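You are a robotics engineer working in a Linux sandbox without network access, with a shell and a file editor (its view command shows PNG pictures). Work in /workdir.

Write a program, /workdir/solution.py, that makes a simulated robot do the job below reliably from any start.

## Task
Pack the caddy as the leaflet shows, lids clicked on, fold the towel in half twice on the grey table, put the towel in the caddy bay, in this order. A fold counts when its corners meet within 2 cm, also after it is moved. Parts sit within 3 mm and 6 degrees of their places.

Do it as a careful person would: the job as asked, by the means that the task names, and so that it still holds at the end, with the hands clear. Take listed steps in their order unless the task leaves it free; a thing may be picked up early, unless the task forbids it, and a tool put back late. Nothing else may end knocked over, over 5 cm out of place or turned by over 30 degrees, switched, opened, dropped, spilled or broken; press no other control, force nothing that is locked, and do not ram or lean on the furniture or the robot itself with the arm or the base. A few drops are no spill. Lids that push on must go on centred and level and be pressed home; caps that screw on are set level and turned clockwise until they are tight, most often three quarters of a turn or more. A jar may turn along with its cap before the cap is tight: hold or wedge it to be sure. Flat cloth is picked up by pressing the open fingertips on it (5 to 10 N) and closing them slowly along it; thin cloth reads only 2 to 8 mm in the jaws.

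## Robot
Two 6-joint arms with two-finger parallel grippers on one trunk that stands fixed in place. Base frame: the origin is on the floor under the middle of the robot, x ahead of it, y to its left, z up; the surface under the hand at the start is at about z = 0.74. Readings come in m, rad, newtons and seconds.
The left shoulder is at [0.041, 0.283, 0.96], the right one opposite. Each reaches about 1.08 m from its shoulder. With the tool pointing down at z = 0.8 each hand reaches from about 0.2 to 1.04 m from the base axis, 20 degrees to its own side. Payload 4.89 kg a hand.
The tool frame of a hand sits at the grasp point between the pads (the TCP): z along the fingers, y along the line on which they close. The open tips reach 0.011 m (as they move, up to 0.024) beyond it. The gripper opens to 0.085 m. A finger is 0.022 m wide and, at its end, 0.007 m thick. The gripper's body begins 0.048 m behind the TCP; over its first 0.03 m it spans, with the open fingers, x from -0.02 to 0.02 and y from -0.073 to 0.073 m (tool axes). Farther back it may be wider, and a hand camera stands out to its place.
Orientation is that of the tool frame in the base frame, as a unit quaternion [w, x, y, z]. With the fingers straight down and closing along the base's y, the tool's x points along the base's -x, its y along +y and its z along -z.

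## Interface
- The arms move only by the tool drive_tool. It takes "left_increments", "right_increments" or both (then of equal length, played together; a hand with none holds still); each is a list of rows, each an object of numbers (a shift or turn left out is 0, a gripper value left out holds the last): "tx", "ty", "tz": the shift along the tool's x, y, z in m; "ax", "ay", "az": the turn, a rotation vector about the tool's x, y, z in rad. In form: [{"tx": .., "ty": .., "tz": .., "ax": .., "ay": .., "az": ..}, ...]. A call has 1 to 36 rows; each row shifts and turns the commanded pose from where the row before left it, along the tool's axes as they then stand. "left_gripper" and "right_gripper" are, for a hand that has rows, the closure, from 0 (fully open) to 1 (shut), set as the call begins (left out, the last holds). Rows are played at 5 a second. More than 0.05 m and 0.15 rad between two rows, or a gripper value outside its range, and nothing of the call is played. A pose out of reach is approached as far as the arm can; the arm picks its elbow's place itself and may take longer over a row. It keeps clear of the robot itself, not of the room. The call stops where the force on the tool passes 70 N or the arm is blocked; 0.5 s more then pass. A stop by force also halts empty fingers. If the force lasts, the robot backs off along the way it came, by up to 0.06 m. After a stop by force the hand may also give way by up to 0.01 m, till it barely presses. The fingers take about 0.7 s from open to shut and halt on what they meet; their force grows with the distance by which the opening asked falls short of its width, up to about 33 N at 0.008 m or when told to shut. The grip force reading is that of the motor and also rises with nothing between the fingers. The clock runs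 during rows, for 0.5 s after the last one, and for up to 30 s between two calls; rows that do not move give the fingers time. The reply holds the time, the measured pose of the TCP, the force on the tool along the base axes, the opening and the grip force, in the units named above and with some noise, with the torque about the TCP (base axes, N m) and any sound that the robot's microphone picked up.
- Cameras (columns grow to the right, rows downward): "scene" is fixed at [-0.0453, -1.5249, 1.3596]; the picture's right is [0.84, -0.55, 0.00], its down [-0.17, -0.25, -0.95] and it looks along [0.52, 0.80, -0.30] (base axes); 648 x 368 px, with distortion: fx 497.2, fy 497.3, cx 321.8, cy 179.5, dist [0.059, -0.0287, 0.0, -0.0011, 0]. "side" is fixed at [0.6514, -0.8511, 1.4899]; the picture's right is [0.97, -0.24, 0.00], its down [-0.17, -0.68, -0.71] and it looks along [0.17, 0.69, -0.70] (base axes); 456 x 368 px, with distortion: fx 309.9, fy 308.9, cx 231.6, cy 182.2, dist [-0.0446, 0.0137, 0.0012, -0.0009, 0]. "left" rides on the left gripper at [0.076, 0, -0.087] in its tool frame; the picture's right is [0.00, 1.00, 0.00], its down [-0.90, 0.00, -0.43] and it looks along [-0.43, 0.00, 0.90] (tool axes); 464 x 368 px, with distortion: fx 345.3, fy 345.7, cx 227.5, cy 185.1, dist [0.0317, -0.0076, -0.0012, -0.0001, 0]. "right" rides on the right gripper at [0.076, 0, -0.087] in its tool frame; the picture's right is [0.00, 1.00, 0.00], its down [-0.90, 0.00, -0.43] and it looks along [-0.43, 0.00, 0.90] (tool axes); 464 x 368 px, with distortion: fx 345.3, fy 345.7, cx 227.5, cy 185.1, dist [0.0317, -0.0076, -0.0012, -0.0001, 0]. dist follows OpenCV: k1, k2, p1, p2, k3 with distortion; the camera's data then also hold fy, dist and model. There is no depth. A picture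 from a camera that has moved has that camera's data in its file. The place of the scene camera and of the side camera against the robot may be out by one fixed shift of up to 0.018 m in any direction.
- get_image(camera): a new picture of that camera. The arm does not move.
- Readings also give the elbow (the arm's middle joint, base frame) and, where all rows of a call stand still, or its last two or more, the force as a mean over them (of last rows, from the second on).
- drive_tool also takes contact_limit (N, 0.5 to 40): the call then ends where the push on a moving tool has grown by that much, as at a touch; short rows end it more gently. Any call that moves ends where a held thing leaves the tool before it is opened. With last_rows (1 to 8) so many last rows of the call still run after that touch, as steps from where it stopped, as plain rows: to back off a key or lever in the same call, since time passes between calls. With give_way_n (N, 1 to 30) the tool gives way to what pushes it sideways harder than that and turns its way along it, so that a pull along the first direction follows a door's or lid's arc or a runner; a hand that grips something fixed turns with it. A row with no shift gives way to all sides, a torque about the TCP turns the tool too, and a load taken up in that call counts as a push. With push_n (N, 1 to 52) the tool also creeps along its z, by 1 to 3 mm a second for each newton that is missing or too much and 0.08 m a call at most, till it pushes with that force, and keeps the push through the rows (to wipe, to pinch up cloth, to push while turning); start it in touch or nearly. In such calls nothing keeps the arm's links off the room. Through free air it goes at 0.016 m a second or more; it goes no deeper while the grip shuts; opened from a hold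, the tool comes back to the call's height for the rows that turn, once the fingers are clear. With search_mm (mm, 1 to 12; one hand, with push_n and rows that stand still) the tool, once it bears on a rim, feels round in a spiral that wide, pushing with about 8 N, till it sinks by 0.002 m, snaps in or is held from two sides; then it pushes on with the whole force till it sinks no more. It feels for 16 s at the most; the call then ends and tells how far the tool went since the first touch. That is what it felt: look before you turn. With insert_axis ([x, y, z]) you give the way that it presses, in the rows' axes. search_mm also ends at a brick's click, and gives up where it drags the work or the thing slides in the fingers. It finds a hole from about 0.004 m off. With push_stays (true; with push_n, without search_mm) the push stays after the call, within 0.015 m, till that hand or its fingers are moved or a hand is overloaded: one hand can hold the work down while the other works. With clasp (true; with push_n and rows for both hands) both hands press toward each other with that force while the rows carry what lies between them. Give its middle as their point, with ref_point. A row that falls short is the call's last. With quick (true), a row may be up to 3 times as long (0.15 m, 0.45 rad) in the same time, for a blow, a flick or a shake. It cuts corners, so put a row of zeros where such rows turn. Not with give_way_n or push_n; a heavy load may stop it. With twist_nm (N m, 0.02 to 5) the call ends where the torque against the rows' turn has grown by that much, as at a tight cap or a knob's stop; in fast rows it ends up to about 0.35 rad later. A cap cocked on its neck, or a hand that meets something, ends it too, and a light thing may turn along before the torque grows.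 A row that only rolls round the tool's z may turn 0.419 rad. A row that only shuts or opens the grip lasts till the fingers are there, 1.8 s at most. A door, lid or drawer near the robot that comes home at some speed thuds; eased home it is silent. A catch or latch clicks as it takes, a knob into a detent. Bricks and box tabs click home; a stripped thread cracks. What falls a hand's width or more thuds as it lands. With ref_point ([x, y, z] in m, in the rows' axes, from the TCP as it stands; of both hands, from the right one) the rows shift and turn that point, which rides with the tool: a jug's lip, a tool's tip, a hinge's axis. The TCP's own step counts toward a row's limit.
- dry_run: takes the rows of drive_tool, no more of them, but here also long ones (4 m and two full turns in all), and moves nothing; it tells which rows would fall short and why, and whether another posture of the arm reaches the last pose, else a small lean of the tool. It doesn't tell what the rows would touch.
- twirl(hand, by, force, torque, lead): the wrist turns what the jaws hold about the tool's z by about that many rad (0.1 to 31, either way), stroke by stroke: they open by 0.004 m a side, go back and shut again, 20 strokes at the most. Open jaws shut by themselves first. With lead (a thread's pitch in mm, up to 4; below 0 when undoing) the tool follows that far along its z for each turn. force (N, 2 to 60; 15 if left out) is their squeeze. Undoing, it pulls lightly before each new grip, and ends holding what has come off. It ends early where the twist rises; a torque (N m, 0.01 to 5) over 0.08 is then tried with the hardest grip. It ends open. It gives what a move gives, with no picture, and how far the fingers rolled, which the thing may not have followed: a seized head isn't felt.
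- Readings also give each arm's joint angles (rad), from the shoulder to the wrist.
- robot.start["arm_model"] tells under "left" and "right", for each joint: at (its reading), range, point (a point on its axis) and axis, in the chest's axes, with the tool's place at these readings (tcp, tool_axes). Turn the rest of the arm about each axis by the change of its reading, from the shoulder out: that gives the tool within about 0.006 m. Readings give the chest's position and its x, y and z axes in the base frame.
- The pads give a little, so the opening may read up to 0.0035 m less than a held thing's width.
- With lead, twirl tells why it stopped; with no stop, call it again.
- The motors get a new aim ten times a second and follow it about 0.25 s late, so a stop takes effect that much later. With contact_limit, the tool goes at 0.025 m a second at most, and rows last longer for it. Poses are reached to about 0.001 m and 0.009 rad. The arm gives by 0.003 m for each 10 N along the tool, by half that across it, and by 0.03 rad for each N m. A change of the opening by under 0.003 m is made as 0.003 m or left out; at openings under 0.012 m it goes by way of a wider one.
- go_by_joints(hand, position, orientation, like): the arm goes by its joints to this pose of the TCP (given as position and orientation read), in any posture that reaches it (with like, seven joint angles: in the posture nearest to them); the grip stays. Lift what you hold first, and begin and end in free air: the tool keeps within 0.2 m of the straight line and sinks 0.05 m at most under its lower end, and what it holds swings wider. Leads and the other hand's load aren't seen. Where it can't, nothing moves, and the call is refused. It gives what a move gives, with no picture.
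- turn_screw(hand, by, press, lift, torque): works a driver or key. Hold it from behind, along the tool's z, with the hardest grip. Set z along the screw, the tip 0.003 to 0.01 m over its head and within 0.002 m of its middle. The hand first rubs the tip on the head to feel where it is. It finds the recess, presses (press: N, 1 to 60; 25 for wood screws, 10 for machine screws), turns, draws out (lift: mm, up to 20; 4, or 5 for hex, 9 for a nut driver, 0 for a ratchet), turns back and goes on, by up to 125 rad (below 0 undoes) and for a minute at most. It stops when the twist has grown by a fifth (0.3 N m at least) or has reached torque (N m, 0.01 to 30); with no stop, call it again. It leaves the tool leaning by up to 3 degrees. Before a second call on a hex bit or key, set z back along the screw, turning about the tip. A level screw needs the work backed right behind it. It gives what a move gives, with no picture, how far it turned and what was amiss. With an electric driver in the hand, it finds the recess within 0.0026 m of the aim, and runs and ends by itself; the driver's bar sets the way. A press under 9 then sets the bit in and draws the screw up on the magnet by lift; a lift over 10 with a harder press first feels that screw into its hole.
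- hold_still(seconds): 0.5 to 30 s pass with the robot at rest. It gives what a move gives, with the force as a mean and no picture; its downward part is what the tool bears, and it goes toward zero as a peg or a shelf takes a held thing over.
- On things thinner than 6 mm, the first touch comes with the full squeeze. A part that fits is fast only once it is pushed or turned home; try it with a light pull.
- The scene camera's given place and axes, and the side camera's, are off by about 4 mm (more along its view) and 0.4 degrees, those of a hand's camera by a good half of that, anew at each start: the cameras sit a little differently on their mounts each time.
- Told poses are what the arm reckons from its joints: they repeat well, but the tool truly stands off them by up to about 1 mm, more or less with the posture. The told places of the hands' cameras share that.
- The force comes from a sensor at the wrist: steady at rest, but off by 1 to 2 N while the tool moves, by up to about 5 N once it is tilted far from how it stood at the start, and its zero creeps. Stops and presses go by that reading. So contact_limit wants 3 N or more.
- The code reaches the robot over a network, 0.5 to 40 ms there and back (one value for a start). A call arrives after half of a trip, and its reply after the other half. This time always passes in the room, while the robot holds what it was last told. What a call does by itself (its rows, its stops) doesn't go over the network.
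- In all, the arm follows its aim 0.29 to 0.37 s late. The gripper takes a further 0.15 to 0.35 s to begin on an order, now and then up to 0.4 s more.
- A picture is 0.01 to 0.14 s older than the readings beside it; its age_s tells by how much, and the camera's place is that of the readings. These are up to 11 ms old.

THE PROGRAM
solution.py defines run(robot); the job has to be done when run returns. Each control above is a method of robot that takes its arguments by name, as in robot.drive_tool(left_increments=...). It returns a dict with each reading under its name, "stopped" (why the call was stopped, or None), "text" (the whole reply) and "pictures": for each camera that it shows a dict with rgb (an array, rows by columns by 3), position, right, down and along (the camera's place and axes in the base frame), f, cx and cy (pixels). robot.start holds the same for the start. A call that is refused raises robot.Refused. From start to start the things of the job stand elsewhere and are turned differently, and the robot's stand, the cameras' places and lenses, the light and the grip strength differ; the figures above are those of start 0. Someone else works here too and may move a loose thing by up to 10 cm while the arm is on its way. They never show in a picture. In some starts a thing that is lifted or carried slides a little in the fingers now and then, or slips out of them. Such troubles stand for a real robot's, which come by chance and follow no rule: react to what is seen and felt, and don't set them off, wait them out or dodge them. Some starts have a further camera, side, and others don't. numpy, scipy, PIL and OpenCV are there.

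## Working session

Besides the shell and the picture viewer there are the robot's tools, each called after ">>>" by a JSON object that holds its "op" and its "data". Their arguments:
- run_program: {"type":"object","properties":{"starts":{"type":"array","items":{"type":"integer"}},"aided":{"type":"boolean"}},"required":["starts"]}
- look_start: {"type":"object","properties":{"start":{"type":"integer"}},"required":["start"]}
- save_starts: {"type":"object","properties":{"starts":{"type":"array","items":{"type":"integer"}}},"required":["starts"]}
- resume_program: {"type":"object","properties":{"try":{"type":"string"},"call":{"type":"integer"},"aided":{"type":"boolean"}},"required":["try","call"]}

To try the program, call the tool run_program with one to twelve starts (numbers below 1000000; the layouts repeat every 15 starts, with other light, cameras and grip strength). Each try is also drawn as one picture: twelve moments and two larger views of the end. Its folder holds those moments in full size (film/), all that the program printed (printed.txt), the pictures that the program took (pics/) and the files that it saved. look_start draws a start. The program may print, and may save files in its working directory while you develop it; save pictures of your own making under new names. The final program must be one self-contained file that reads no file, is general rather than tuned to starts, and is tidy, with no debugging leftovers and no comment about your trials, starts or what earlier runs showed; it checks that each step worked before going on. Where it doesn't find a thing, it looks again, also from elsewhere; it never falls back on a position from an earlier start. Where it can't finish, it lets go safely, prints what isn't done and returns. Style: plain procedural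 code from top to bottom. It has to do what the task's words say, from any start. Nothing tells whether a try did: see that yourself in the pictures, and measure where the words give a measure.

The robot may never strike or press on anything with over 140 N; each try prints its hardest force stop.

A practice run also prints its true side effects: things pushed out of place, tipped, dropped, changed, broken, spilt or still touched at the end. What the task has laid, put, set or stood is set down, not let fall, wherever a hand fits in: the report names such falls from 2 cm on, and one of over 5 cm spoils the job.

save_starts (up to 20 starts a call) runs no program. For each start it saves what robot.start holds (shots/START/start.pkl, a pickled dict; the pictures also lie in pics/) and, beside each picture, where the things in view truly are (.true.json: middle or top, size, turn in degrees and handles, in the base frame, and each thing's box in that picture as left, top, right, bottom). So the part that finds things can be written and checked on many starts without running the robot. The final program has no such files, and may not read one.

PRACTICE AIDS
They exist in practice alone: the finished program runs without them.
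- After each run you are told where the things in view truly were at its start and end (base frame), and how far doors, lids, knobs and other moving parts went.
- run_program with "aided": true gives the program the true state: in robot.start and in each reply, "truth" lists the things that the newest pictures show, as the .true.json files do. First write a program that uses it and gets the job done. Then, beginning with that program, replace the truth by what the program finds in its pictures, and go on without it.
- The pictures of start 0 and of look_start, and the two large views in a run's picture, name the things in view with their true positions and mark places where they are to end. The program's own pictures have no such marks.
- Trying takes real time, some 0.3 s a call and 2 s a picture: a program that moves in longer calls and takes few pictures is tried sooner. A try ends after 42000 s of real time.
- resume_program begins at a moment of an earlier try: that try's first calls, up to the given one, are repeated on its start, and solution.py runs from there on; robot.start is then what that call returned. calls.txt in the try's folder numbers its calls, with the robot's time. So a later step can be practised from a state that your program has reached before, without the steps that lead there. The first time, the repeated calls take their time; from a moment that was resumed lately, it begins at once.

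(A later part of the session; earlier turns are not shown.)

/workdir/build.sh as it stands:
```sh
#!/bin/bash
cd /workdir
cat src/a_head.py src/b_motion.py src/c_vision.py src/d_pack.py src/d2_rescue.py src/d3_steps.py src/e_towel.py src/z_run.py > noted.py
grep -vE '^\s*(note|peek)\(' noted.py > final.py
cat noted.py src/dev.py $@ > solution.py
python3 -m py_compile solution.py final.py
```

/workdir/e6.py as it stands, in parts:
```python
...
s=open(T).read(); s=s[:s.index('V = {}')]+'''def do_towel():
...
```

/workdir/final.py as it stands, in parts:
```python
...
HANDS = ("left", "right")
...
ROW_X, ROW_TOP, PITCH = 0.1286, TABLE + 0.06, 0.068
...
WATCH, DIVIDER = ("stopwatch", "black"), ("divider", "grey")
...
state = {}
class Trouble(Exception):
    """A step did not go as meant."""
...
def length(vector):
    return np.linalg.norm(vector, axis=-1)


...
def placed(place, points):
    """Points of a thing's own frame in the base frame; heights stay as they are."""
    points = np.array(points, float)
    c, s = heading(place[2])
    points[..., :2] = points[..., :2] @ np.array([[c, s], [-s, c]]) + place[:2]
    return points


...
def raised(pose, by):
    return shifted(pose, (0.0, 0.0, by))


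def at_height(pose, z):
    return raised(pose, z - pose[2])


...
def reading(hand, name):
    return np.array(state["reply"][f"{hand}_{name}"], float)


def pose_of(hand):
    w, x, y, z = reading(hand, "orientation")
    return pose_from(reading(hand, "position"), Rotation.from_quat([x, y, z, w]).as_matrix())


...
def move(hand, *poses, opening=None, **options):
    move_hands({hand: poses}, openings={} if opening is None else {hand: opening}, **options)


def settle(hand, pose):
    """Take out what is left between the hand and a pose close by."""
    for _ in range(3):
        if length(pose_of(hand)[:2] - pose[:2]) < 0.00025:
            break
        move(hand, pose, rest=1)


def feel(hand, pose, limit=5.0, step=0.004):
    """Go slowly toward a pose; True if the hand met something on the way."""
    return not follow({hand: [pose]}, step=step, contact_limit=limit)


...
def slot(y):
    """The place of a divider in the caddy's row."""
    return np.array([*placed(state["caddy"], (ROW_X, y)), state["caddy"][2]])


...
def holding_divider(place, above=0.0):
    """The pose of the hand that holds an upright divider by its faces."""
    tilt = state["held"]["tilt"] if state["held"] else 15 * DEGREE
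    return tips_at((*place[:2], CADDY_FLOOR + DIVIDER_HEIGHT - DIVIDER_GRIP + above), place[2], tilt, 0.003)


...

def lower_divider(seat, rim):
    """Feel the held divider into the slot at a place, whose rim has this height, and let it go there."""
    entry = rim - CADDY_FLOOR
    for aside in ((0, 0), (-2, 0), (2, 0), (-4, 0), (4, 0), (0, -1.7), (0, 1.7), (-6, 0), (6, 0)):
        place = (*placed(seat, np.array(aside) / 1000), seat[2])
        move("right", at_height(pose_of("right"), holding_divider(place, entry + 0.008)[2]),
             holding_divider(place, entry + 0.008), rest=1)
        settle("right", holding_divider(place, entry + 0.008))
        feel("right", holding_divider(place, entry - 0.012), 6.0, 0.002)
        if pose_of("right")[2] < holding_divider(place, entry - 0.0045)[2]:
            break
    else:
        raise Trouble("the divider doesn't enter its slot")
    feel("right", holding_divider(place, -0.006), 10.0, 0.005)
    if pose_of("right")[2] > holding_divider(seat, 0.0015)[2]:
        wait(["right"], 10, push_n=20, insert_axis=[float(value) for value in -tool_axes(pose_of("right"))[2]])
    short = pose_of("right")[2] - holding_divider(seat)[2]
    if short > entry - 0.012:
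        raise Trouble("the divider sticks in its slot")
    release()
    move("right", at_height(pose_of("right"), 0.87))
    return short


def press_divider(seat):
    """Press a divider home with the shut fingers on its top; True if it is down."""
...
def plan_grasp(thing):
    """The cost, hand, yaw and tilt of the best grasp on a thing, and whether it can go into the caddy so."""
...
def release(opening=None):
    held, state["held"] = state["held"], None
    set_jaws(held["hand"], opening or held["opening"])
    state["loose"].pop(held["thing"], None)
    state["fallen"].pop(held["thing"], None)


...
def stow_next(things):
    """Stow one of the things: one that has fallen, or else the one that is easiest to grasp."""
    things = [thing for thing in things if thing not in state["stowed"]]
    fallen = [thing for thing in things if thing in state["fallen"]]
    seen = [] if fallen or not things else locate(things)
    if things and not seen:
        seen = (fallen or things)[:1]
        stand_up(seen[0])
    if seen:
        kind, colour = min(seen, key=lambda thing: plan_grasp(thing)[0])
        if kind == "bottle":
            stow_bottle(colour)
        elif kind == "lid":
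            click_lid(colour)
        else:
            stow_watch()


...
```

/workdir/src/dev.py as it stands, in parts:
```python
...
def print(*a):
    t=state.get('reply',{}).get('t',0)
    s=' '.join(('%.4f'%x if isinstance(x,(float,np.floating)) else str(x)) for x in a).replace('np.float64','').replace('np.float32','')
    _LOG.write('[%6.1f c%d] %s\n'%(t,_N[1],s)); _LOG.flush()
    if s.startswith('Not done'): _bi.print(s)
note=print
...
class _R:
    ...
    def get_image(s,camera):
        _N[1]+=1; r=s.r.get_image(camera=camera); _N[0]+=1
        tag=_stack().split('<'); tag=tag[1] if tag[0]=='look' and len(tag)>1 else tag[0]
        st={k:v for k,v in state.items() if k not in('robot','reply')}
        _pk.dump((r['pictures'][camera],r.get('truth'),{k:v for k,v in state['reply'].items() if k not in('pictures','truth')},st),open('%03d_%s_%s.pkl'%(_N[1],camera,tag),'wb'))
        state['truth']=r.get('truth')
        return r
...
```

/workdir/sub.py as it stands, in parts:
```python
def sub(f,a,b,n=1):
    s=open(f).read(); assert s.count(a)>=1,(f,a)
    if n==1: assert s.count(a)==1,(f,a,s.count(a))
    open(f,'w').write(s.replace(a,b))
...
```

View /workdir/runs/027_start134/film.png

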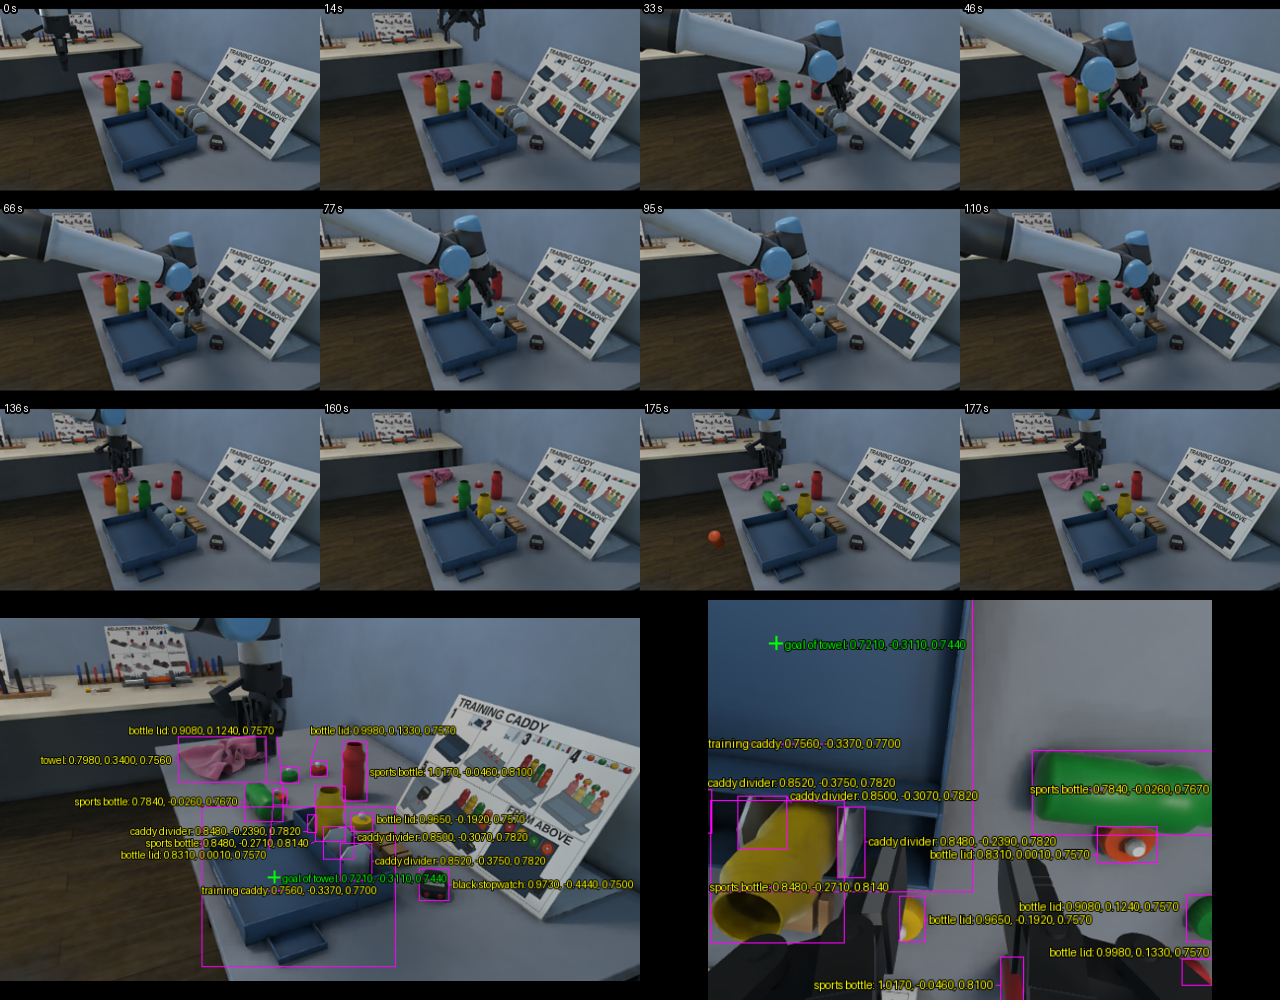

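```bash
cd /workdir; cat > diag.py <<'E'
import numpy as np, cv2
def run(robot):
    r=robot.start
    print(np.round(r['right_position'],4).tolist(),np.round(r['right_orientation'],3).tolist(),'F',r['right_force'],'open',r['right_opening'])
    for c in ('scene','right','left'):
        r=robot.get_image(camera=c)
        cv2.imwrite('a_%s.png'%c,r['pictures'][c]['rgb'][:,:,::-1])
        for x in r['truth']:
            if 'divider' in x['name'] or 'bay' in x['name']: print(c,{a:b for a,b in x.items() if a not in('box','size')})
E
cp diag.py solution.py
```

```text
(no output)
```

>>> {"op": "resume_program", "data": {"try": "026_start135", "call": 190, "aided": true}}

```text
start 135: the program ran to its end; ended at 348 s after 3 calls; force stops 0; side effects: tc divider1 is still touched; tc divider1 does not stay where it was left; picture: runs/029_start135/film.png
truly, at the start (base frame, m): training caddy middle [0.761, -0.401, 0.77], turned -96.0 degrees; caddy divider middle [0.965, -0.324, 0.782], turned -90.0 degrees; caddy divider middle [0.965, -0.36, 0.782], turned -90.0 degrees; caddy divider middle [0.965, -0.396, 0.782], turned -90.0 degrees; black stopwatch middle [0.979, -0.491, 0.75], turned 51.0 degrees; sports bottle middle [0.974, -0.049, 0.81], turned -85.0 degrees; sports bottle middle [0.888, 0.075, 0.81], turned -27.0 degrees; sports bottle middle [0.688, -0.097, 0.81], turned 63.0 degrees; sports bottle middle [0.865, -0.153, 0.81], turned 165.0 degrees; bottle lid middle [0.695, 0.067, 0.757], turned -177.0 degrees; bottle lid middle [0.953, -0.162, 0.757], turned 137.0 degrees; bottle lid middle [0.793, 0.036, 0.757], turned -35.0 degrees; bottle lid middle [0.786, -0.068, 0.757], turned 29.0 degrees; towel middle [0.829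, 0.267, 0.755], its own corners [[0.889, 0.351, 0.743], [0.908, 0.199, 0.743], [0.805, 0.199, 0.796], [0.671, 0.371, 0.743]], 42% lying open; grey table top [0.945, -0.125, 0.74], turned -90.0 degrees; caddy bay top [0.73, -0.37, 0.744], turned -96.0 degrees
truly, at the end (base frame, m): training caddy middle [0.759, -0.402, 0.77], turned -96.0 degrees; caddy divider middle [0.867, -0.318, 0.824], turned -96.0 degrees; caddy divider middle [0.856, -0.386, 0.782], turned -96.0 degrees; caddy divider middle [0.849, -0.453, 0.782], turned -96.0 degrees; black stopwatch middle [0.979, -0.491, 0.75], turned 51.0 degrees; sports bottle middle [0.974, -0.049, 0.81], turned -85.0 degrees; sports bottle middle [0.888, 0.075, 0.81], turned -27.0 degrees; sports bottle middle [0.688, -0.097, 0.81], turned 63.0 degrees; sports bottle middle [0.865, -0.153, 0.81], turned 165.0 degrees; bottle lid middle [0.695, 0.067, 0.757], turned -177.0 degrees; bottle lid middle [0.953, -0.162, 0.757], turned 137.0 degrees; bottle lid middle [0.793, 0.036, 0.757], turned -35.0 degrees; bottle lid middle [0.786, -0.068, 0.757], turned 29.0 degrees; towel middle [0.829, 0.267, 0.755], its own corners [[0.889, 0.351, 0.743], [0.908, 0.199, 0.743], [0.805, 0.199, 0.796], [0.671, 0.371, 0.743]], 42% lying open; grey table top [0.945, -0.125, 0.74], turned -90.0 degrees; caddy bay top [0.729, -0.371, 0.744], turned -96.0 degrees
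[0.8688, -0.3186, 0.8674] [0.002, 0.057, 0.998, -0.002] F [-5.7, 0.0, 19.4] open 0.0031
scene {'name': 'caddy divider', 'centre': [0.867, -0.318, 0.824], 'yaw': -96.0, 'tilt': 5, 'foot_top_z': [0.784, 0.865]}
scene {'name': 'caddy divider', 'centre': [0.856, -0.386, 0.782], 'yaw': -96.0, 'tilt': 0, 'foot_top_z': [0.744, 0.82]}
scene {'name': 'caddy divider', 'centre': [0.849, -0.453, 0.782], 'yaw': -96.0, 'tilt': 0, 'foot_top_z': [0.744, 0.82]}
scene {'name': 'caddy bay', 'top': [0.729, -0.371, 0.744], 'yaw': -96.0}
right {'name': 'caddy divider', 'centre': [0.867, -0.318, 0.824], 'yaw': -96.0, 'tilt': 5, 'foot_top_z': [0.784, 0.865]}
right {'name': 'caddy divider', 'centre': [0.856, -0.386, 0.782], 'yaw': -96.0, 'tilt': 0, 'foot_top_z': [0.744, 0.82]}
right {'name': 'caddy divider', 'centre': [0.849, -0.453, 0.782], 'yaw': -96.0, 'tilt': 0, 'foot_top_z': [0.744, 0.82]}
right {'name': 'caddy bay', 'top': [0.729, -0.371, 0.744], 'yaw': -96.0}
left {'name': 'caddy divider', 'centre': [0.867, -0.318, 0.824], 'yaw': -96.0, 'tilt': 5, 'foot_top_z': [0.784, 0.865]}
left {'name': 'caddy divider', 'centre': [0.856, -0.386, 0.782], 'yaw': -96.0, 'tilt': 0, 'foot_top_z': [0.744, 0.82]}
left {'name': 'caddy divider', 'centre': [0.849, -0.453, 0.782], 'yaw': -96.0, 'tilt': 0, 'foot_top_z': [0.744, 0.82]}
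left {'name': 'caddy bay', 'top': [0.729, -0.371, 0.744], 'yaw': -96.0}
```

>>> {"op": "resume_program", "data": {"try": "026_start135", "call": 149, "aided": true}}

```text
start 135: the program ran to its end; ended at 295 s after 3 calls; force stops 0; side effects: tc divider1 is still touched; picture: runs/030_start135/film.png
truly, at the start (base frame, m): training caddy middle [0.761, -0.401, 0.77], turned -96.0 degrees; caddy divider middle [0.965, -0.324, 0.782], turned -90.0 degrees; caddy divider middle [0.965, -0.36, 0.782], turned -90.0 degrees; caddy divider middle [0.965, -0.396, 0.782], turned -90.0 degrees; black stopwatch middle [0.979, -0.491, 0.75], turned 51.0 degrees; sports bottle middle [0.974, -0.049, 0.81], turned -85.0 degrees; sports bottle middle [0.888, 0.075, 0.81], turned -27.0 degrees; sports bottle middle [0.688, -0.097, 0.81], turned 63.0 degrees; sports bottle middle [0.865, -0.153, 0.81], turned 165.0 degrees; bottle lid middle [0.695, 0.067, 0.757], turned -177.0 degrees; bottle lid middle [0.953, -0.162, 0.757], turned 137.0 degrees; bottle lid middle [0.793, 0.036, 0.757], turned -35.0 degrees; bottle lid middle [0.786, -0.068, 0.757], turned 29.0 degrees; towel middle [0.829, 0.267, 0.755], its own corners [[0.889, 0.351, 0.743], [0.908, 0.199, 0.743], [0.805, 0.199, 0.796], [0.671, 0.371, 0.743]], 42% lying open; grey table top [0.945, -0.125, 0.74], turned -90.0 degrees; caddy bay top [0.73, -0.37, 0.744], turned -96.0 degrees
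truly, at the end (base frame, m): training caddy middle [0.759, -0.402, 0.77], turned -96.0 degrees; caddy divider middle [0.861, -0.317, 0.85], turned -96.0 degrees; caddy divider middle [0.856, -0.386, 0.782], turned -96.0 degrees; caddy divider middle [0.849, -0.453, 0.782], turned -96.0 degrees; black stopwatch middle [0.979, -0.491, 0.75], turned 51.0 degrees; sports bottle middle [0.974, -0.049, 0.81], turned -85.0 degrees; sports bottle middle [0.888, 0.075, 0.81], turned -27.0 degrees; sports bottle middle [0.688, -0.097, 0.81], turned 63.0 degrees; sports bottle middle [0.865, -0.153, 0.81], turned 165.0 degrees; bottle lid middle [0.695, 0.067, 0.757], turned -177.0 degrees; bottle lid middle [0.953, -0.162, 0.757], turned 137.0 degrees; bottle lid middle [0.793, 0.036, 0.757], turned -35.0 degrees; bottle lid middle [0.786, -0.068, 0.757], turned 29.0 degrees; towel middle [0.829, 0.267, 0.755], its own corners [[0.889, 0.351, 0.743], [0.908, 0.199, 0.743], [0.805, 0.199, 0.796], [0.671, 0.371, 0.743]], 42% lying open; grey table top [0.945, -0.125, 0.74], turned -90.0 degrees; caddy bay top [0.728, -0.371, 0.744], turned -96.0 degrees
[0.8632, -0.318, 0.8924] [-0.002, 0.056, 0.998, 0.0] F [0.6, -0.2, -0.2] open 0.0031
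scene {'name': 'caddy divider', 'centre': [0.861, -0.317, 0.85], 'yaw': -96.0, 'tilt': 5, 'foot_top_z': [0.809, 0.89]}
scene {'name': 'caddy divider', 'centre': [0.856, -0.386, 0.782], 'yaw': -96.0, 'tilt': 0, 'foot_top_z': [0.744, 0.82]}
scene {'name': 'caddy divider', 'centre': [0.849, -0.453, 0.782], 'yaw': -96.0, 'tilt': 0, 'foot_top_z': [0.744, 0.82]}
scene {'name': 'caddy bay', 'top': [0.728, -0.371, 0.744], 'yaw': -96.0}
right {'name': 'caddy divider', 'centre': [0.861, -0.317, 0.85], 'yaw': -96.0, 'tilt': 5, 'foot_top_z': [0.809, 0.89]}
right {'name': 'caddy divider', 'centre': [0.856, -0.386, 0.782], 'yaw': -96.0, 'tilt': 0, 'foot_top_z': [0.744, 0.82]}
right {'name': 'caddy divider', 'centre': [0.849, -0.453, 0.782], 'yaw': -96.0, 'tilt': 0, 'foot_top_z': [0.744, 0.82]}
right {'name': 'caddy bay', 'top': [0.728, -0.371, 0.744], 'yaw': -96.0}
left {'name': 'caddy divider', 'centre': [0.861, -0.317, 0.85], 'yaw': -96.0, 'tilt': 5, 'foot_top_z': [0.809, 0.89]}
left {'name': 'caddy divider', 'centre': [0.856, -0.386, 0.782], 'yaw': -96.0, 'tilt': 0, 'foot_top_z': [0.744, 0.82]}
left {'name': 'caddy divider', 'centre': [0.849, -0.453, 0.782], 'yaw': -96.0, 'tilt': 0, 'foot_top_z': [0.744, 0.82]}
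left {'name': 'caddy bay', 'top': [0.728, -0.371, 0.744], 'yaw': -96.0}
```

```bash
cd /workdir; cp final.py solution.py; cat runs/029*/printed.txt runs/030*/printed.txt
```

```text
[0.8688, -0.3186, 0.8674] [0.002, 0.057, 0.998, -0.002] F [-5.7, 0.0, 19.4] open 0.0031
scene {'name': 'caddy divider', 'centre': [0.867, -0.318, 0.824], 'yaw': -96.0, 'tilt': 5, 'foot_top_z': [0.784, 0.865]}
scene {'name': 'caddy divider', 'centre': [0.856, -0.386, 0.782], 'yaw': -96.0, 'tilt': 0, 'foot_top_z': [0.744, 0.82]}
scene {'name': 'caddy divider', 'centre': [0.849, -0.453, 0.782], 'yaw': -96.0, 'tilt': 0, 'foot_top_z': [0.744, 0.82]}
scene {'name': 'caddy bay', 'top': [0.729, -0.371, 0.744], 'yaw': -96.0}
right {'name': 'caddy divider', 'centre': [0.867, -0.318, 0.824], 'yaw': -96.0, 'tilt': 5, 'foot_top_z': [0.784, 0.865]}
right {'name': 'caddy divider', 'centre': [0.856, -0.386, 0.782], 'yaw': -96.0, 'tilt': 0, 'foot_top_z': [0.744, 0.82]}
right {'name': 'caddy divider', 'centre': [0.849, -0.453, 0.782], 'yaw': -96.0, 'tilt': 0, 'foot_top_z': [0.744, 0.82]}
right {'name': 'caddy bay', 'top': [0.729, -0.371, 0.744], 'yaw': -96.0}
left {'name': 'caddy divider', 'centre': [0.867, -0.318, 0.824], 'yaw': -96.0, 'tilt': 5, 'foot_top_z': [0.784, 0.865]}
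left {'name': 'caddy divider', 'centre': [0.856, -0.386, 0.782], 'yaw': -96.0, 'tilt': 0, 'foot_top_z': [0.744, 0.82]}
left {'name': 'caddy divider', 'centre': [0.849, -0.453, 0.782], 'yaw': -96.0, 'tilt': 0, 'foot_top_z': [0.744, 0.82]}
left {'name': 'caddy bay', 'top': [0.729, -0.371, 0.744], 'yaw': -96.0}
[0.8632, -0.318, 0.8924] [-0.002, 0.056, 0.998, 0.0] F [0.6, -0.2, -0.2] open 0.0031
scene {'name': 'caddy divider', 'centre': [0.861, -0.317, 0.85], 'yaw': -96.0, 'tilt': 5, 'foot_top_z': [0.809, 0.89]}
scene {'name': 'caddy divider', 'centre': [0.856, -0.386, 0.782], 'yaw': -96.0, 'tilt': 0, 'foot_top_z': [0.744, 0.82]}
scene {'name': 'caddy divider', 'centre': [0.849, -0.453, 0.782], 'yaw': -96.0, 'tilt': 0, 'foot_top_z': [0.744, 0.82]}
scene {'name': 'caddy bay', 'top': [0.728, -0.371, 0.744], 'yaw': -96.0}
right {'name': 'caddy divider', 'centre': [0.861, -0.317, 0.85], 'yaw': -96.0, 'tilt': 5, 'foot_top_z': [0.809, 0.89]}
right {'name': 'caddy divider', 'centre': [0.856, -0.386, 0.782], 'yaw': -96.0, 'tilt': 0, 'foot_top_z': [0.744, 0.82]}
right {'name': 'caddy divider', 'centre': [0.849, -0.453, 0.782], 'yaw': -96.0, 'tilt': 0, 'foot_top_z': [0.744, 0.82]}
right {'name': 'caddy bay', 'top': [0.728, -0.371, 0.744], 'yaw': -96.0}
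left {'name': 'caddy divider', 'centre': [0.861, -0.317, 0.85], 'yaw': -96.0, 'tilt': 5, 'foot_top_z': [0.809, 0.89]}
left {'name': 'caddy divider', 'centre': [0.856, -0.386, 0.782], 'yaw': -96.0, 'tilt': 0, 'foot_top_z': [0.744, 0.82]}
left {'name': 'caddy divider', 'centre': [0.849, -0.453, 0.782], 'yaw': -96.0, 'tilt': 0, 'foot_top_z': [0.744, 0.82]}
left {'name': 'caddy bay', 'top': [0.728, -0.371, 0.744], 'yaw': -96.0}
```

```bash
cd /workdir; cat sub.py; python3 - <<'E'
from sub import *
sub(P,'''def lower_divider(seat, rim):
''','''def wedged(unloaded):
    """Whether the held divider takes a weight along when it is drawn up a little; if so it is let down again."""
    stuck = pose_of("right")
    move("right", raised(stuck, 0.025), step=0.006, rest=3)
    note("wedged", reading("right", "force")[2] - unloaded)
    return reading("right", "force")[2] < unloaded - 2.5 and feel("right", raised(stuck, -0.01), 12.0)


def lower_divider(seat, rim):
''')
sub(P,'''        settle("right", holding_divider(place, entry + 0.008))
''','''        settle("right", holding_divider(place, entry + 0.008))
        unloaded = reading("right", "force")[2]
''')
sub(P,'''    if short > entry - 0.012:
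        raise Trouble("the divider sticks in its slot")
    release()
    move("right", at_height(pose_of("right"), 0.87))
''','''    if short > entry - 0.012 and not wedged(unloaded):
        raise Trouble("the divider sticks in its slot")
    release()
    move("right", raised(pose_of("right"), 0.05))
''')
sub(S,'''    """Stow one of the things: one that has fallen, or else the one that is easiest to grasp."""''',
'''    """Stow one of the things: one that has fallen, or else one that is easy to grasp and near the table's edge."""''')
sub(S,'''key=lambda thing: plan_grasp(thing)[0])''','''key=lambda thing: plan_grasp(thing)[0] + 60 * state["loose"][thing][0])''')
E
cat > src/x12.py <<'E'
def _run(robot):
    state.clear()
    state.update(robot=robot, reply=robot.start, heard="", white={}, mount={hand: np.zeros(6) for hand in HANDS},
                 racked=[], failed=[], filled=[-PITCH,0.0], fallen={}, loose={}, stowed=set(), mouth={}, towel=[], held=None, pinching=set())
    p=pose_of('right'); print('pose',p)
    state['held']={"hand":"right","thing":DIVIDER,"opening":0.017,"tilt":length(p[3:5])}
    ang=p[5]
    state['caddy']=np.array([*(p[:2]-placed((0,0,ang),(ROW_X,PITCH))),ang]); print('caddy',state['caddy'])
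    def tr(tag):
        r=robot.r.get_image(camera='scene')
        for x in r['truth']:
            if 'divider' in x['name'] or 'bay' in x['name']: print(tag,{a:b for a,b in x.items() if a not in('box','size')})
    try:
        s=lower_divider(slot(PITCH),ROW_TOP); print('short',s); tr('released')
        print('pressed',press_divider(slot(PITCH))); tr('pressed')
    except Trouble as t: print('trouble',t); tr('trouble')
E
./build.sh src/x12.py; python3 lint.py; diff final.py final_026.py
```

```text
def sub(f,a,b,n=1):
    s=open(f).read(); assert s.count(a)>=1,(f,a)
    if n==1: assert s.count(a)==1,(f,a,s.count(a))
    open(f,'w').write(s.replace(a,b))
def between(f,a,b,new):
    s=open(f).read(); i=s.index(a); j=s.index(b,i+1) if b else len(s); open(f,'w').write(s[:i]+new+s[j:])
A,B,C,P,R,S,T,Z=['src/%s.py'%n for n in('a_head','b_motion','c_vision','d_pack','d2_rescue','d3_steps','e_towel','z_run')]
unused top ['run'] dups []
within_reach shadows {'inward'}
on_level shadows {'sight'}
towel_corners shadows {'spread'}
ledge shadows {'inward'}
overhanging_corners shadows {'outline'}
fold_and_stow shadows {'outline'}
blank [] long [] tail 'uble):\n                step()\n'
1081,1087d1080
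< def wedged(unloaded):
<     """Whether the held divider takes a weight along when it is drawn up a little; if so it is let down again."""
<     stuck = pose_of("right")
<     move("right", raised(stuck, 0.025), step=0.006, rest=3)
<     return reading("right", "force")[2] < unloaded - 2.5 and feel("right", raised(stuck, -0.01), 12.0)
< 
< 
1096d1088
<         unloaded = reading("right", "force")[2]
1106c1098
<     if short > entry - 0.012 and not wedged(unloaded):
---
>     if short > entry - 0.012:
1109c1101
<     move("right", raised(pose_of("right"), 0.05))
---
>     move("right", at_height(pose_of("right"), 0.87))
1827c1819
<     """Stow one of the things: one that has fallen, or else one that is easy to grasp and near the table's edge."""
---
>     """Stow one of the things: one that has fallen, or else the one that is easiest to grasp."""
1835c1827
<         kind, colour = min(seen, key=lambda thing: plan_grasp(thing)[0] + 60 * state["loose"][thing][0])
---
>         kind, colour = min(seen, key=lambda thing: plan_grasp(thing)[0])
```

>>> {"op": "resume_program", "data": {"try": "026_start135", "call": 149, "aided": true}}

```text
start 135: the program ran to its end; ended at 353 s after 46 calls; force stops 0; side effects: tc divider1 is still touched; picture: runs/031_start135/film.png
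truly, at the start (base frame, m): training caddy middle [0.761, -0.401, 0.77], turned -96.0 degrees; caddy divider middle [0.965, -0.324, 0.782], turned -90.0 degrees; caddy divider middle [0.965, -0.36, 0.782], turned -90.0 degrees; caddy divider middle [0.965, -0.396, 0.782], turned -90.0 degrees; black stopwatch middle [0.979, -0.491, 0.75], turned 51.0 degrees; sports bottle middle [0.974, -0.049, 0.81], turned -85.0 degrees; sports bottle middle [0.888, 0.075, 0.81], turned -27.0 degrees; sports bottle middle [0.688, -0.097, 0.81], turned 63.0 degrees; sports bottle middle [0.865, -0.153, 0.81], turned 165.0 degrees; bottle lid middle [0.695, 0.067, 0.757], turned -177.0 degrees; bottle lid middle [0.953, -0.162, 0.757], turned 137.0 degrees; bottle lid middle [0.793, 0.036, 0.757], turned -35.0 degrees; bottle lid middle [0.786, -0.068, 0.757], turned 29.0 degrees; towel middle [0.829, 0.267, 0.755], its own corners [[0.889, 0.351, 0.743], [0.908, 0.199, 0.743], [0.805, 0.199, 0.796], [0.671, 0.371, 0.743]], 42% lying open; grey table top [0.945, -0.125, 0.74], turned -90.0 degrees; caddy bay top [0.73, -0.37, 0.744], turned -96.0 degrees
truly, at the end (base frame, m): training caddy middle [0.76, -0.402, 0.77], turned -97.0 degrees; caddy divider middle [0.867, -0.318, 0.821], turned -97.0 degrees; caddy divider middle [0.857, -0.386, 0.782], turned -97.0 degrees; caddy divider middle [0.849, -0.453, 0.782], turned -97.0 degrees; black stopwatch middle [0.979, -0.491, 0.75], turned 51.0 degrees; sports bottle middle [0.974, -0.049, 0.81], turned -85.0 degrees; sports bottle middle [0.888, 0.075, 0.81], turned -27.0 degrees; sports bottle middle [0.688, -0.097, 0.81], turned 63.0 degrees; sports bottle middle [0.865, -0.153, 0.81], turned 165.0 degrees; bottle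 lid middle [0.695, 0.067, 0.757], turned -177.0 degrees; bottle lid middle [0.953, -0.162, 0.757], turned 137.0 degrees; bottle lid middle [0.793, 0.036, 0.757], turned -35.0 degrees; bottle lid middle [0.786, -0.068, 0.757], turned 29.0 degrees; towel middle [0.829, 0.267, 0.755], its own corners [[0.889, 0.351, 0.743], [0.908, 0.199, 0.743], [0.805, 0.199, 0.796], [0.671, 0.371, 0.743]], 42% lying open; grey table top [0.945, -0.125, 0.74], turned -90.0 degrees; caddy bay top [0.729, -0.37, 0.744], turned -97.0 degrees
```

```bash
cd /workdir; cp final.py solution.py; cat runs/031*/log.txt | cut -c1-220
```

```text
[ 294.4 c0] pose [ 0.8632 -0.3181  0.8926 -0.004   0.0002 -0.1121]
[ 294.4 c0] caddy [ 0.7278 -0.3713 -0.1121]
[ 300.6 c5] divider at (0, 0) [0.497  0.1891 2.5078] [0.6 0.2 0.6]
[ 306.2 c10] divider at (-2, 0) [-2.603   0.2891  2.6078] [0.3 0.  0.2]
[ 312.3 c15] divider at (2, 0) [ 1.997  -0.6109  2.1078] [0.7 0.1 0. ]
[ 317.4 c19] divider at (-4, 0) [-3.803   0.6891  2.8078] [1.  0.3 0.3]
[ 323.5 c24] divider at (4, 0) [ 3.897  -0.9109  2.2078] [ 0.5 -0.3  0.1]
[ 326.6 c26] divider at (0, -1.7) [ 0.097  -1.3109  2.2078] [0.2 0.1 0. ]
[ 332.5 c31] divider at (0, 1.7) [0.997  1.1891 2.1078] [ 0.9 -0.1  0.8]
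[ 338.4 c36] divider at (-6, 0) [-5.403   0.7891  2.6078] [ 0.9 -0.2  0.3]
[ 345.3 c41] divider at (6, 0) [ 5.397  -0.9109 -8.7922] [-1.  -0.5  4.5]
[ 349.0 c43] divider short 0.0453 [-5.6 -0.4 20.9]
[ 351.2 c44] wedged -4.3000
[ 353.1 c45] trouble the divider sticks in its slot
[ 353.1 c45] trouble {'name': 'caddy divider', 'centre': [0.867, -0.318, 0.821], 'yaw': -97.0, 'tilt': 4, 'foot_top_z': [0.781, 0.861]}
[ 353.1 c45] trouble {'name': 'caddy divider', 'centre': [0.857, -0.386, 0.782], 'yaw': -97.0, 'tilt': 0, 'foot_top_z': [0.744, 0.82]}
[ 353.1 c45] trouble {'name': 'caddy divider', 'centre': [0.849, -0.453, 0.782], 'yaw': -97.0, 'tilt': 0, 'foot_top_z': [0.744, 0.82]}
[ 353.1 c45] trouble {'name': 'caddy bay', 'top': [0.729, -0.37, 0.744], 'yaw': -97.0}
[ 353.1 c45] wall 76.5407
```

```bash
cd /workdir; python3 - <<'E'
from sub import *
sub(P,'''    return reading("right", "force")[2] < unloaded - 2.5 and feel("right", raised(stuck, -0.01), 12.0)
''','''    loaded = reading("right", "force")[2] < unloaded - 2.5
    if loaded:
        feel("right", raised(stuck, -0.004), 12.0)
    return loaded
''')
sub(P,'''takes a weight along when it is drawn up a little; if so it is let down again."""''','''takes the caddy along when it is drawn up a little; if so both are let down again."""''')
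E
./build.sh src/x12.py; python3 lint.py | tail -1
```

```text
blank [] long [] tail 'uble):\n                step()\n'
```

>>> {"op": "resume_program", "data": {"try": "026_start135", "call": 149, "aided": true}}

```text
start 135: the program ran to its end; ended at 354 s after 43 calls; force stops 0; side effects: none; picture: runs/032_start135/film.png
truly, at the start (base frame, m): training caddy middle [0.761, -0.401, 0.77], turned -96.0 degrees; caddy divider middle [0.965, -0.324, 0.782], turned -90.0 degrees; caddy divider middle [0.965, -0.36, 0.782], turned -90.0 degrees; caddy divider middle [0.965, -0.396, 0.782], turned -90.0 degrees; black stopwatch middle [0.979, -0.491, 0.75], turned 51.0 degrees; sports bottle middle [0.974, -0.049, 0.81], turned -85.0 degrees; sports bottle middle [0.888, 0.075, 0.81], turned -27.0 degrees; sports bottle middle [0.688, -0.097, 0.81], turned 63.0 degrees; sports bottle middle [0.865, -0.153, 0.81], turned 165.0 degrees; bottle lid middle [0.695, 0.067, 0.757], turned -177.0 degrees; bottle lid middle [0.953, -0.162, 0.757], turned 137.0 degrees; bottle lid middle [0.793, 0.036, 0.757], turned -35.0 degrees; bottle lid middle [0.786, -0.068, 0.757], turned 29.0 degrees; towel middle [0.829, 0.267, 0.755], its own corners [[0.889, 0.351, 0.743], [0.908, 0.199, 0.743], [0.805, 0.199, 0.796], [0.671, 0.371, 0.743]], 42% lying open; grey table top [0.945, -0.125, 0.74], turned -90.0 degrees; caddy bay top [0.73, -0.37, 0.744], turned -96.0 degrees
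truly, at the end (base frame, m): training caddy middle [0.76, -0.401, 0.77], turned -96.0 degrees; caddy divider middle [0.865, -0.317, 0.782], turned -96.0 degrees; caddy divider middle [0.857, -0.385, 0.782], turned -96.0 degrees; caddy divider middle [0.849, -0.453, 0.782], turned -96.0 degrees; black stopwatch middle [0.979, -0.491, 0.75], turned 51.0 degrees; sports bottle middle [0.974, -0.049, 0.81], turned -85.0 degrees; sports bottle middle [0.888, 0.075, 0.81], turned -27.0 degrees; sports bottle middle [0.688, -0.097, 0.81], turned 63.0 degrees; sports bottle middle [0.865, -0.153, 0.81], turned 165.0 degrees; bottle lid middle [0.695, 0.067, 0.757], turned -177.0 degrees; bottle lid middle [0.953, -0.162, 0.757], turned 137.0 degrees; bottle lid middle [0.793, 0.036, 0.757], turned -35.0 degrees; bottle lid middle [0.786, -0.068, 0.757], turned 29.0 degrees; towel middle [0.829, 0.267, 0.755], its own corners [[0.889, 0.351, 0.743], [0.908, 0.199, 0.743], [0.805, 0.199, 0.796], [0.671, 0.371, 0.743]], 42% lying open; grey table top [0.945, -0.125, 0.74], turned -90.0 degrees; caddy bay top [0.729, -0.37, 0.744], turned -96.0 degrees
```

```bash
cd /workdir; cp final.py solution.py; cat runs/032*/log.txt | cut -c1-220 | tail -20
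```

```text
[ 310.2 c12] divider at (-4, 0) [-3.603   0.2891  2.6078] [0.4 0.1 0. ]
[ 316.2 c17] divider at (4, 0) [ 4.497  -0.5109  2.0078] [ 0.7 -0.1  1.1]
[ 320.3 c20] divider at (0, -1.7) [ 0.097  -2.1109  2.5078] [0.6 0.4 0.2]
[ 326.4 c25] divider at (0, 1.7) [0.497  1.7891 2.4078] [ 0.5 -0.1  0. ]
[ 329.4 c27] divider at (-6, 0) [-6.203   0.4891  2.9078] [ 0.9 -0.2  0.4]
[ 336.6 c32] divider at (6, 0) [ 5.697  -0.2109 -8.3922] [ 0.8 -0.5  0.2]
[ 340.3 c34] divider short 0.0459 [-8.3  0.4 20.5]
[ 342.5 c35] wedged -4.5000
[ 346.8 c38] short 0.0459
[ 346.8 c38] released {'name': 'caddy divider', 'centre': [0.865, -0.317, 0.782], 'yaw': -96.0, 'tilt': 0, 'foot_top_z': [0.744, 0.82]}
[ 346.8 c38] released {'name': 'caddy divider', 'centre': [0.857, -0.385, 0.782], 'yaw': -96.0, 'tilt': 0, 'foot_top_z': [0.744, 0.82]}
[ 346.8 c38] released {'name': 'caddy divider', 'centre': [0.849, -0.453, 0.782], 'yaw': -96.0, 'tilt': 0, 'foot_top_z': [0.744, 0.82]}
[ 346.8 c38] released {'name': 'caddy bay', 'top': [0.729, -0.37, 0.744], 'yaw': -96.0}
[ 352.5 c40] divider top -0.0007
[ 353.5 c41] pressed True
[ 353.5 c41] pressed {'name': 'caddy divider', 'centre': [0.865, -0.317, 0.782], 'yaw': -96.0, 'tilt': 0, 'foot_top_z': [0.744, 0.82]}
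[ 353.5 c41] pressed {'name': 'caddy divider', 'centre': [0.857, -0.385, 0.782], 'yaw': -96.0, 'tilt': 0, 'foot_top_z': [0.744, 0.82]}
[ 353.5 c41] pressed {'name': 'caddy divider', 'centre': [0.849, -0.453, 0.782], 'yaw': -96.0, 'tilt': 0, 'foot_top_z': [0.744, 0.82]}
[ 353.5 c41] pressed {'name': 'caddy bay', 'top': [0.729, -0.37, 0.744], 'yaw': -96.0}
[ 353.5 c41] wall 75.9044
```

```bash
cd /workdir; ./build.sh; timeout 500 python3 t_pack.py 0 1 2>&1 | tail -8 | cut -c1-200; cp final.py solution.py; cp final.py final_033.py; rm -rf src_bak_033; cp -r src src_bak_033; md5sum solution.py; df -h /workdir | tail -1
```

```text
0 sim 224 cpu 13.7
1 sim 235 cpu 12.8
6c33226e32c07ce0c7e727df230d66d5  solution.py
/dev/vda        252G   11G   72G  13% /
```

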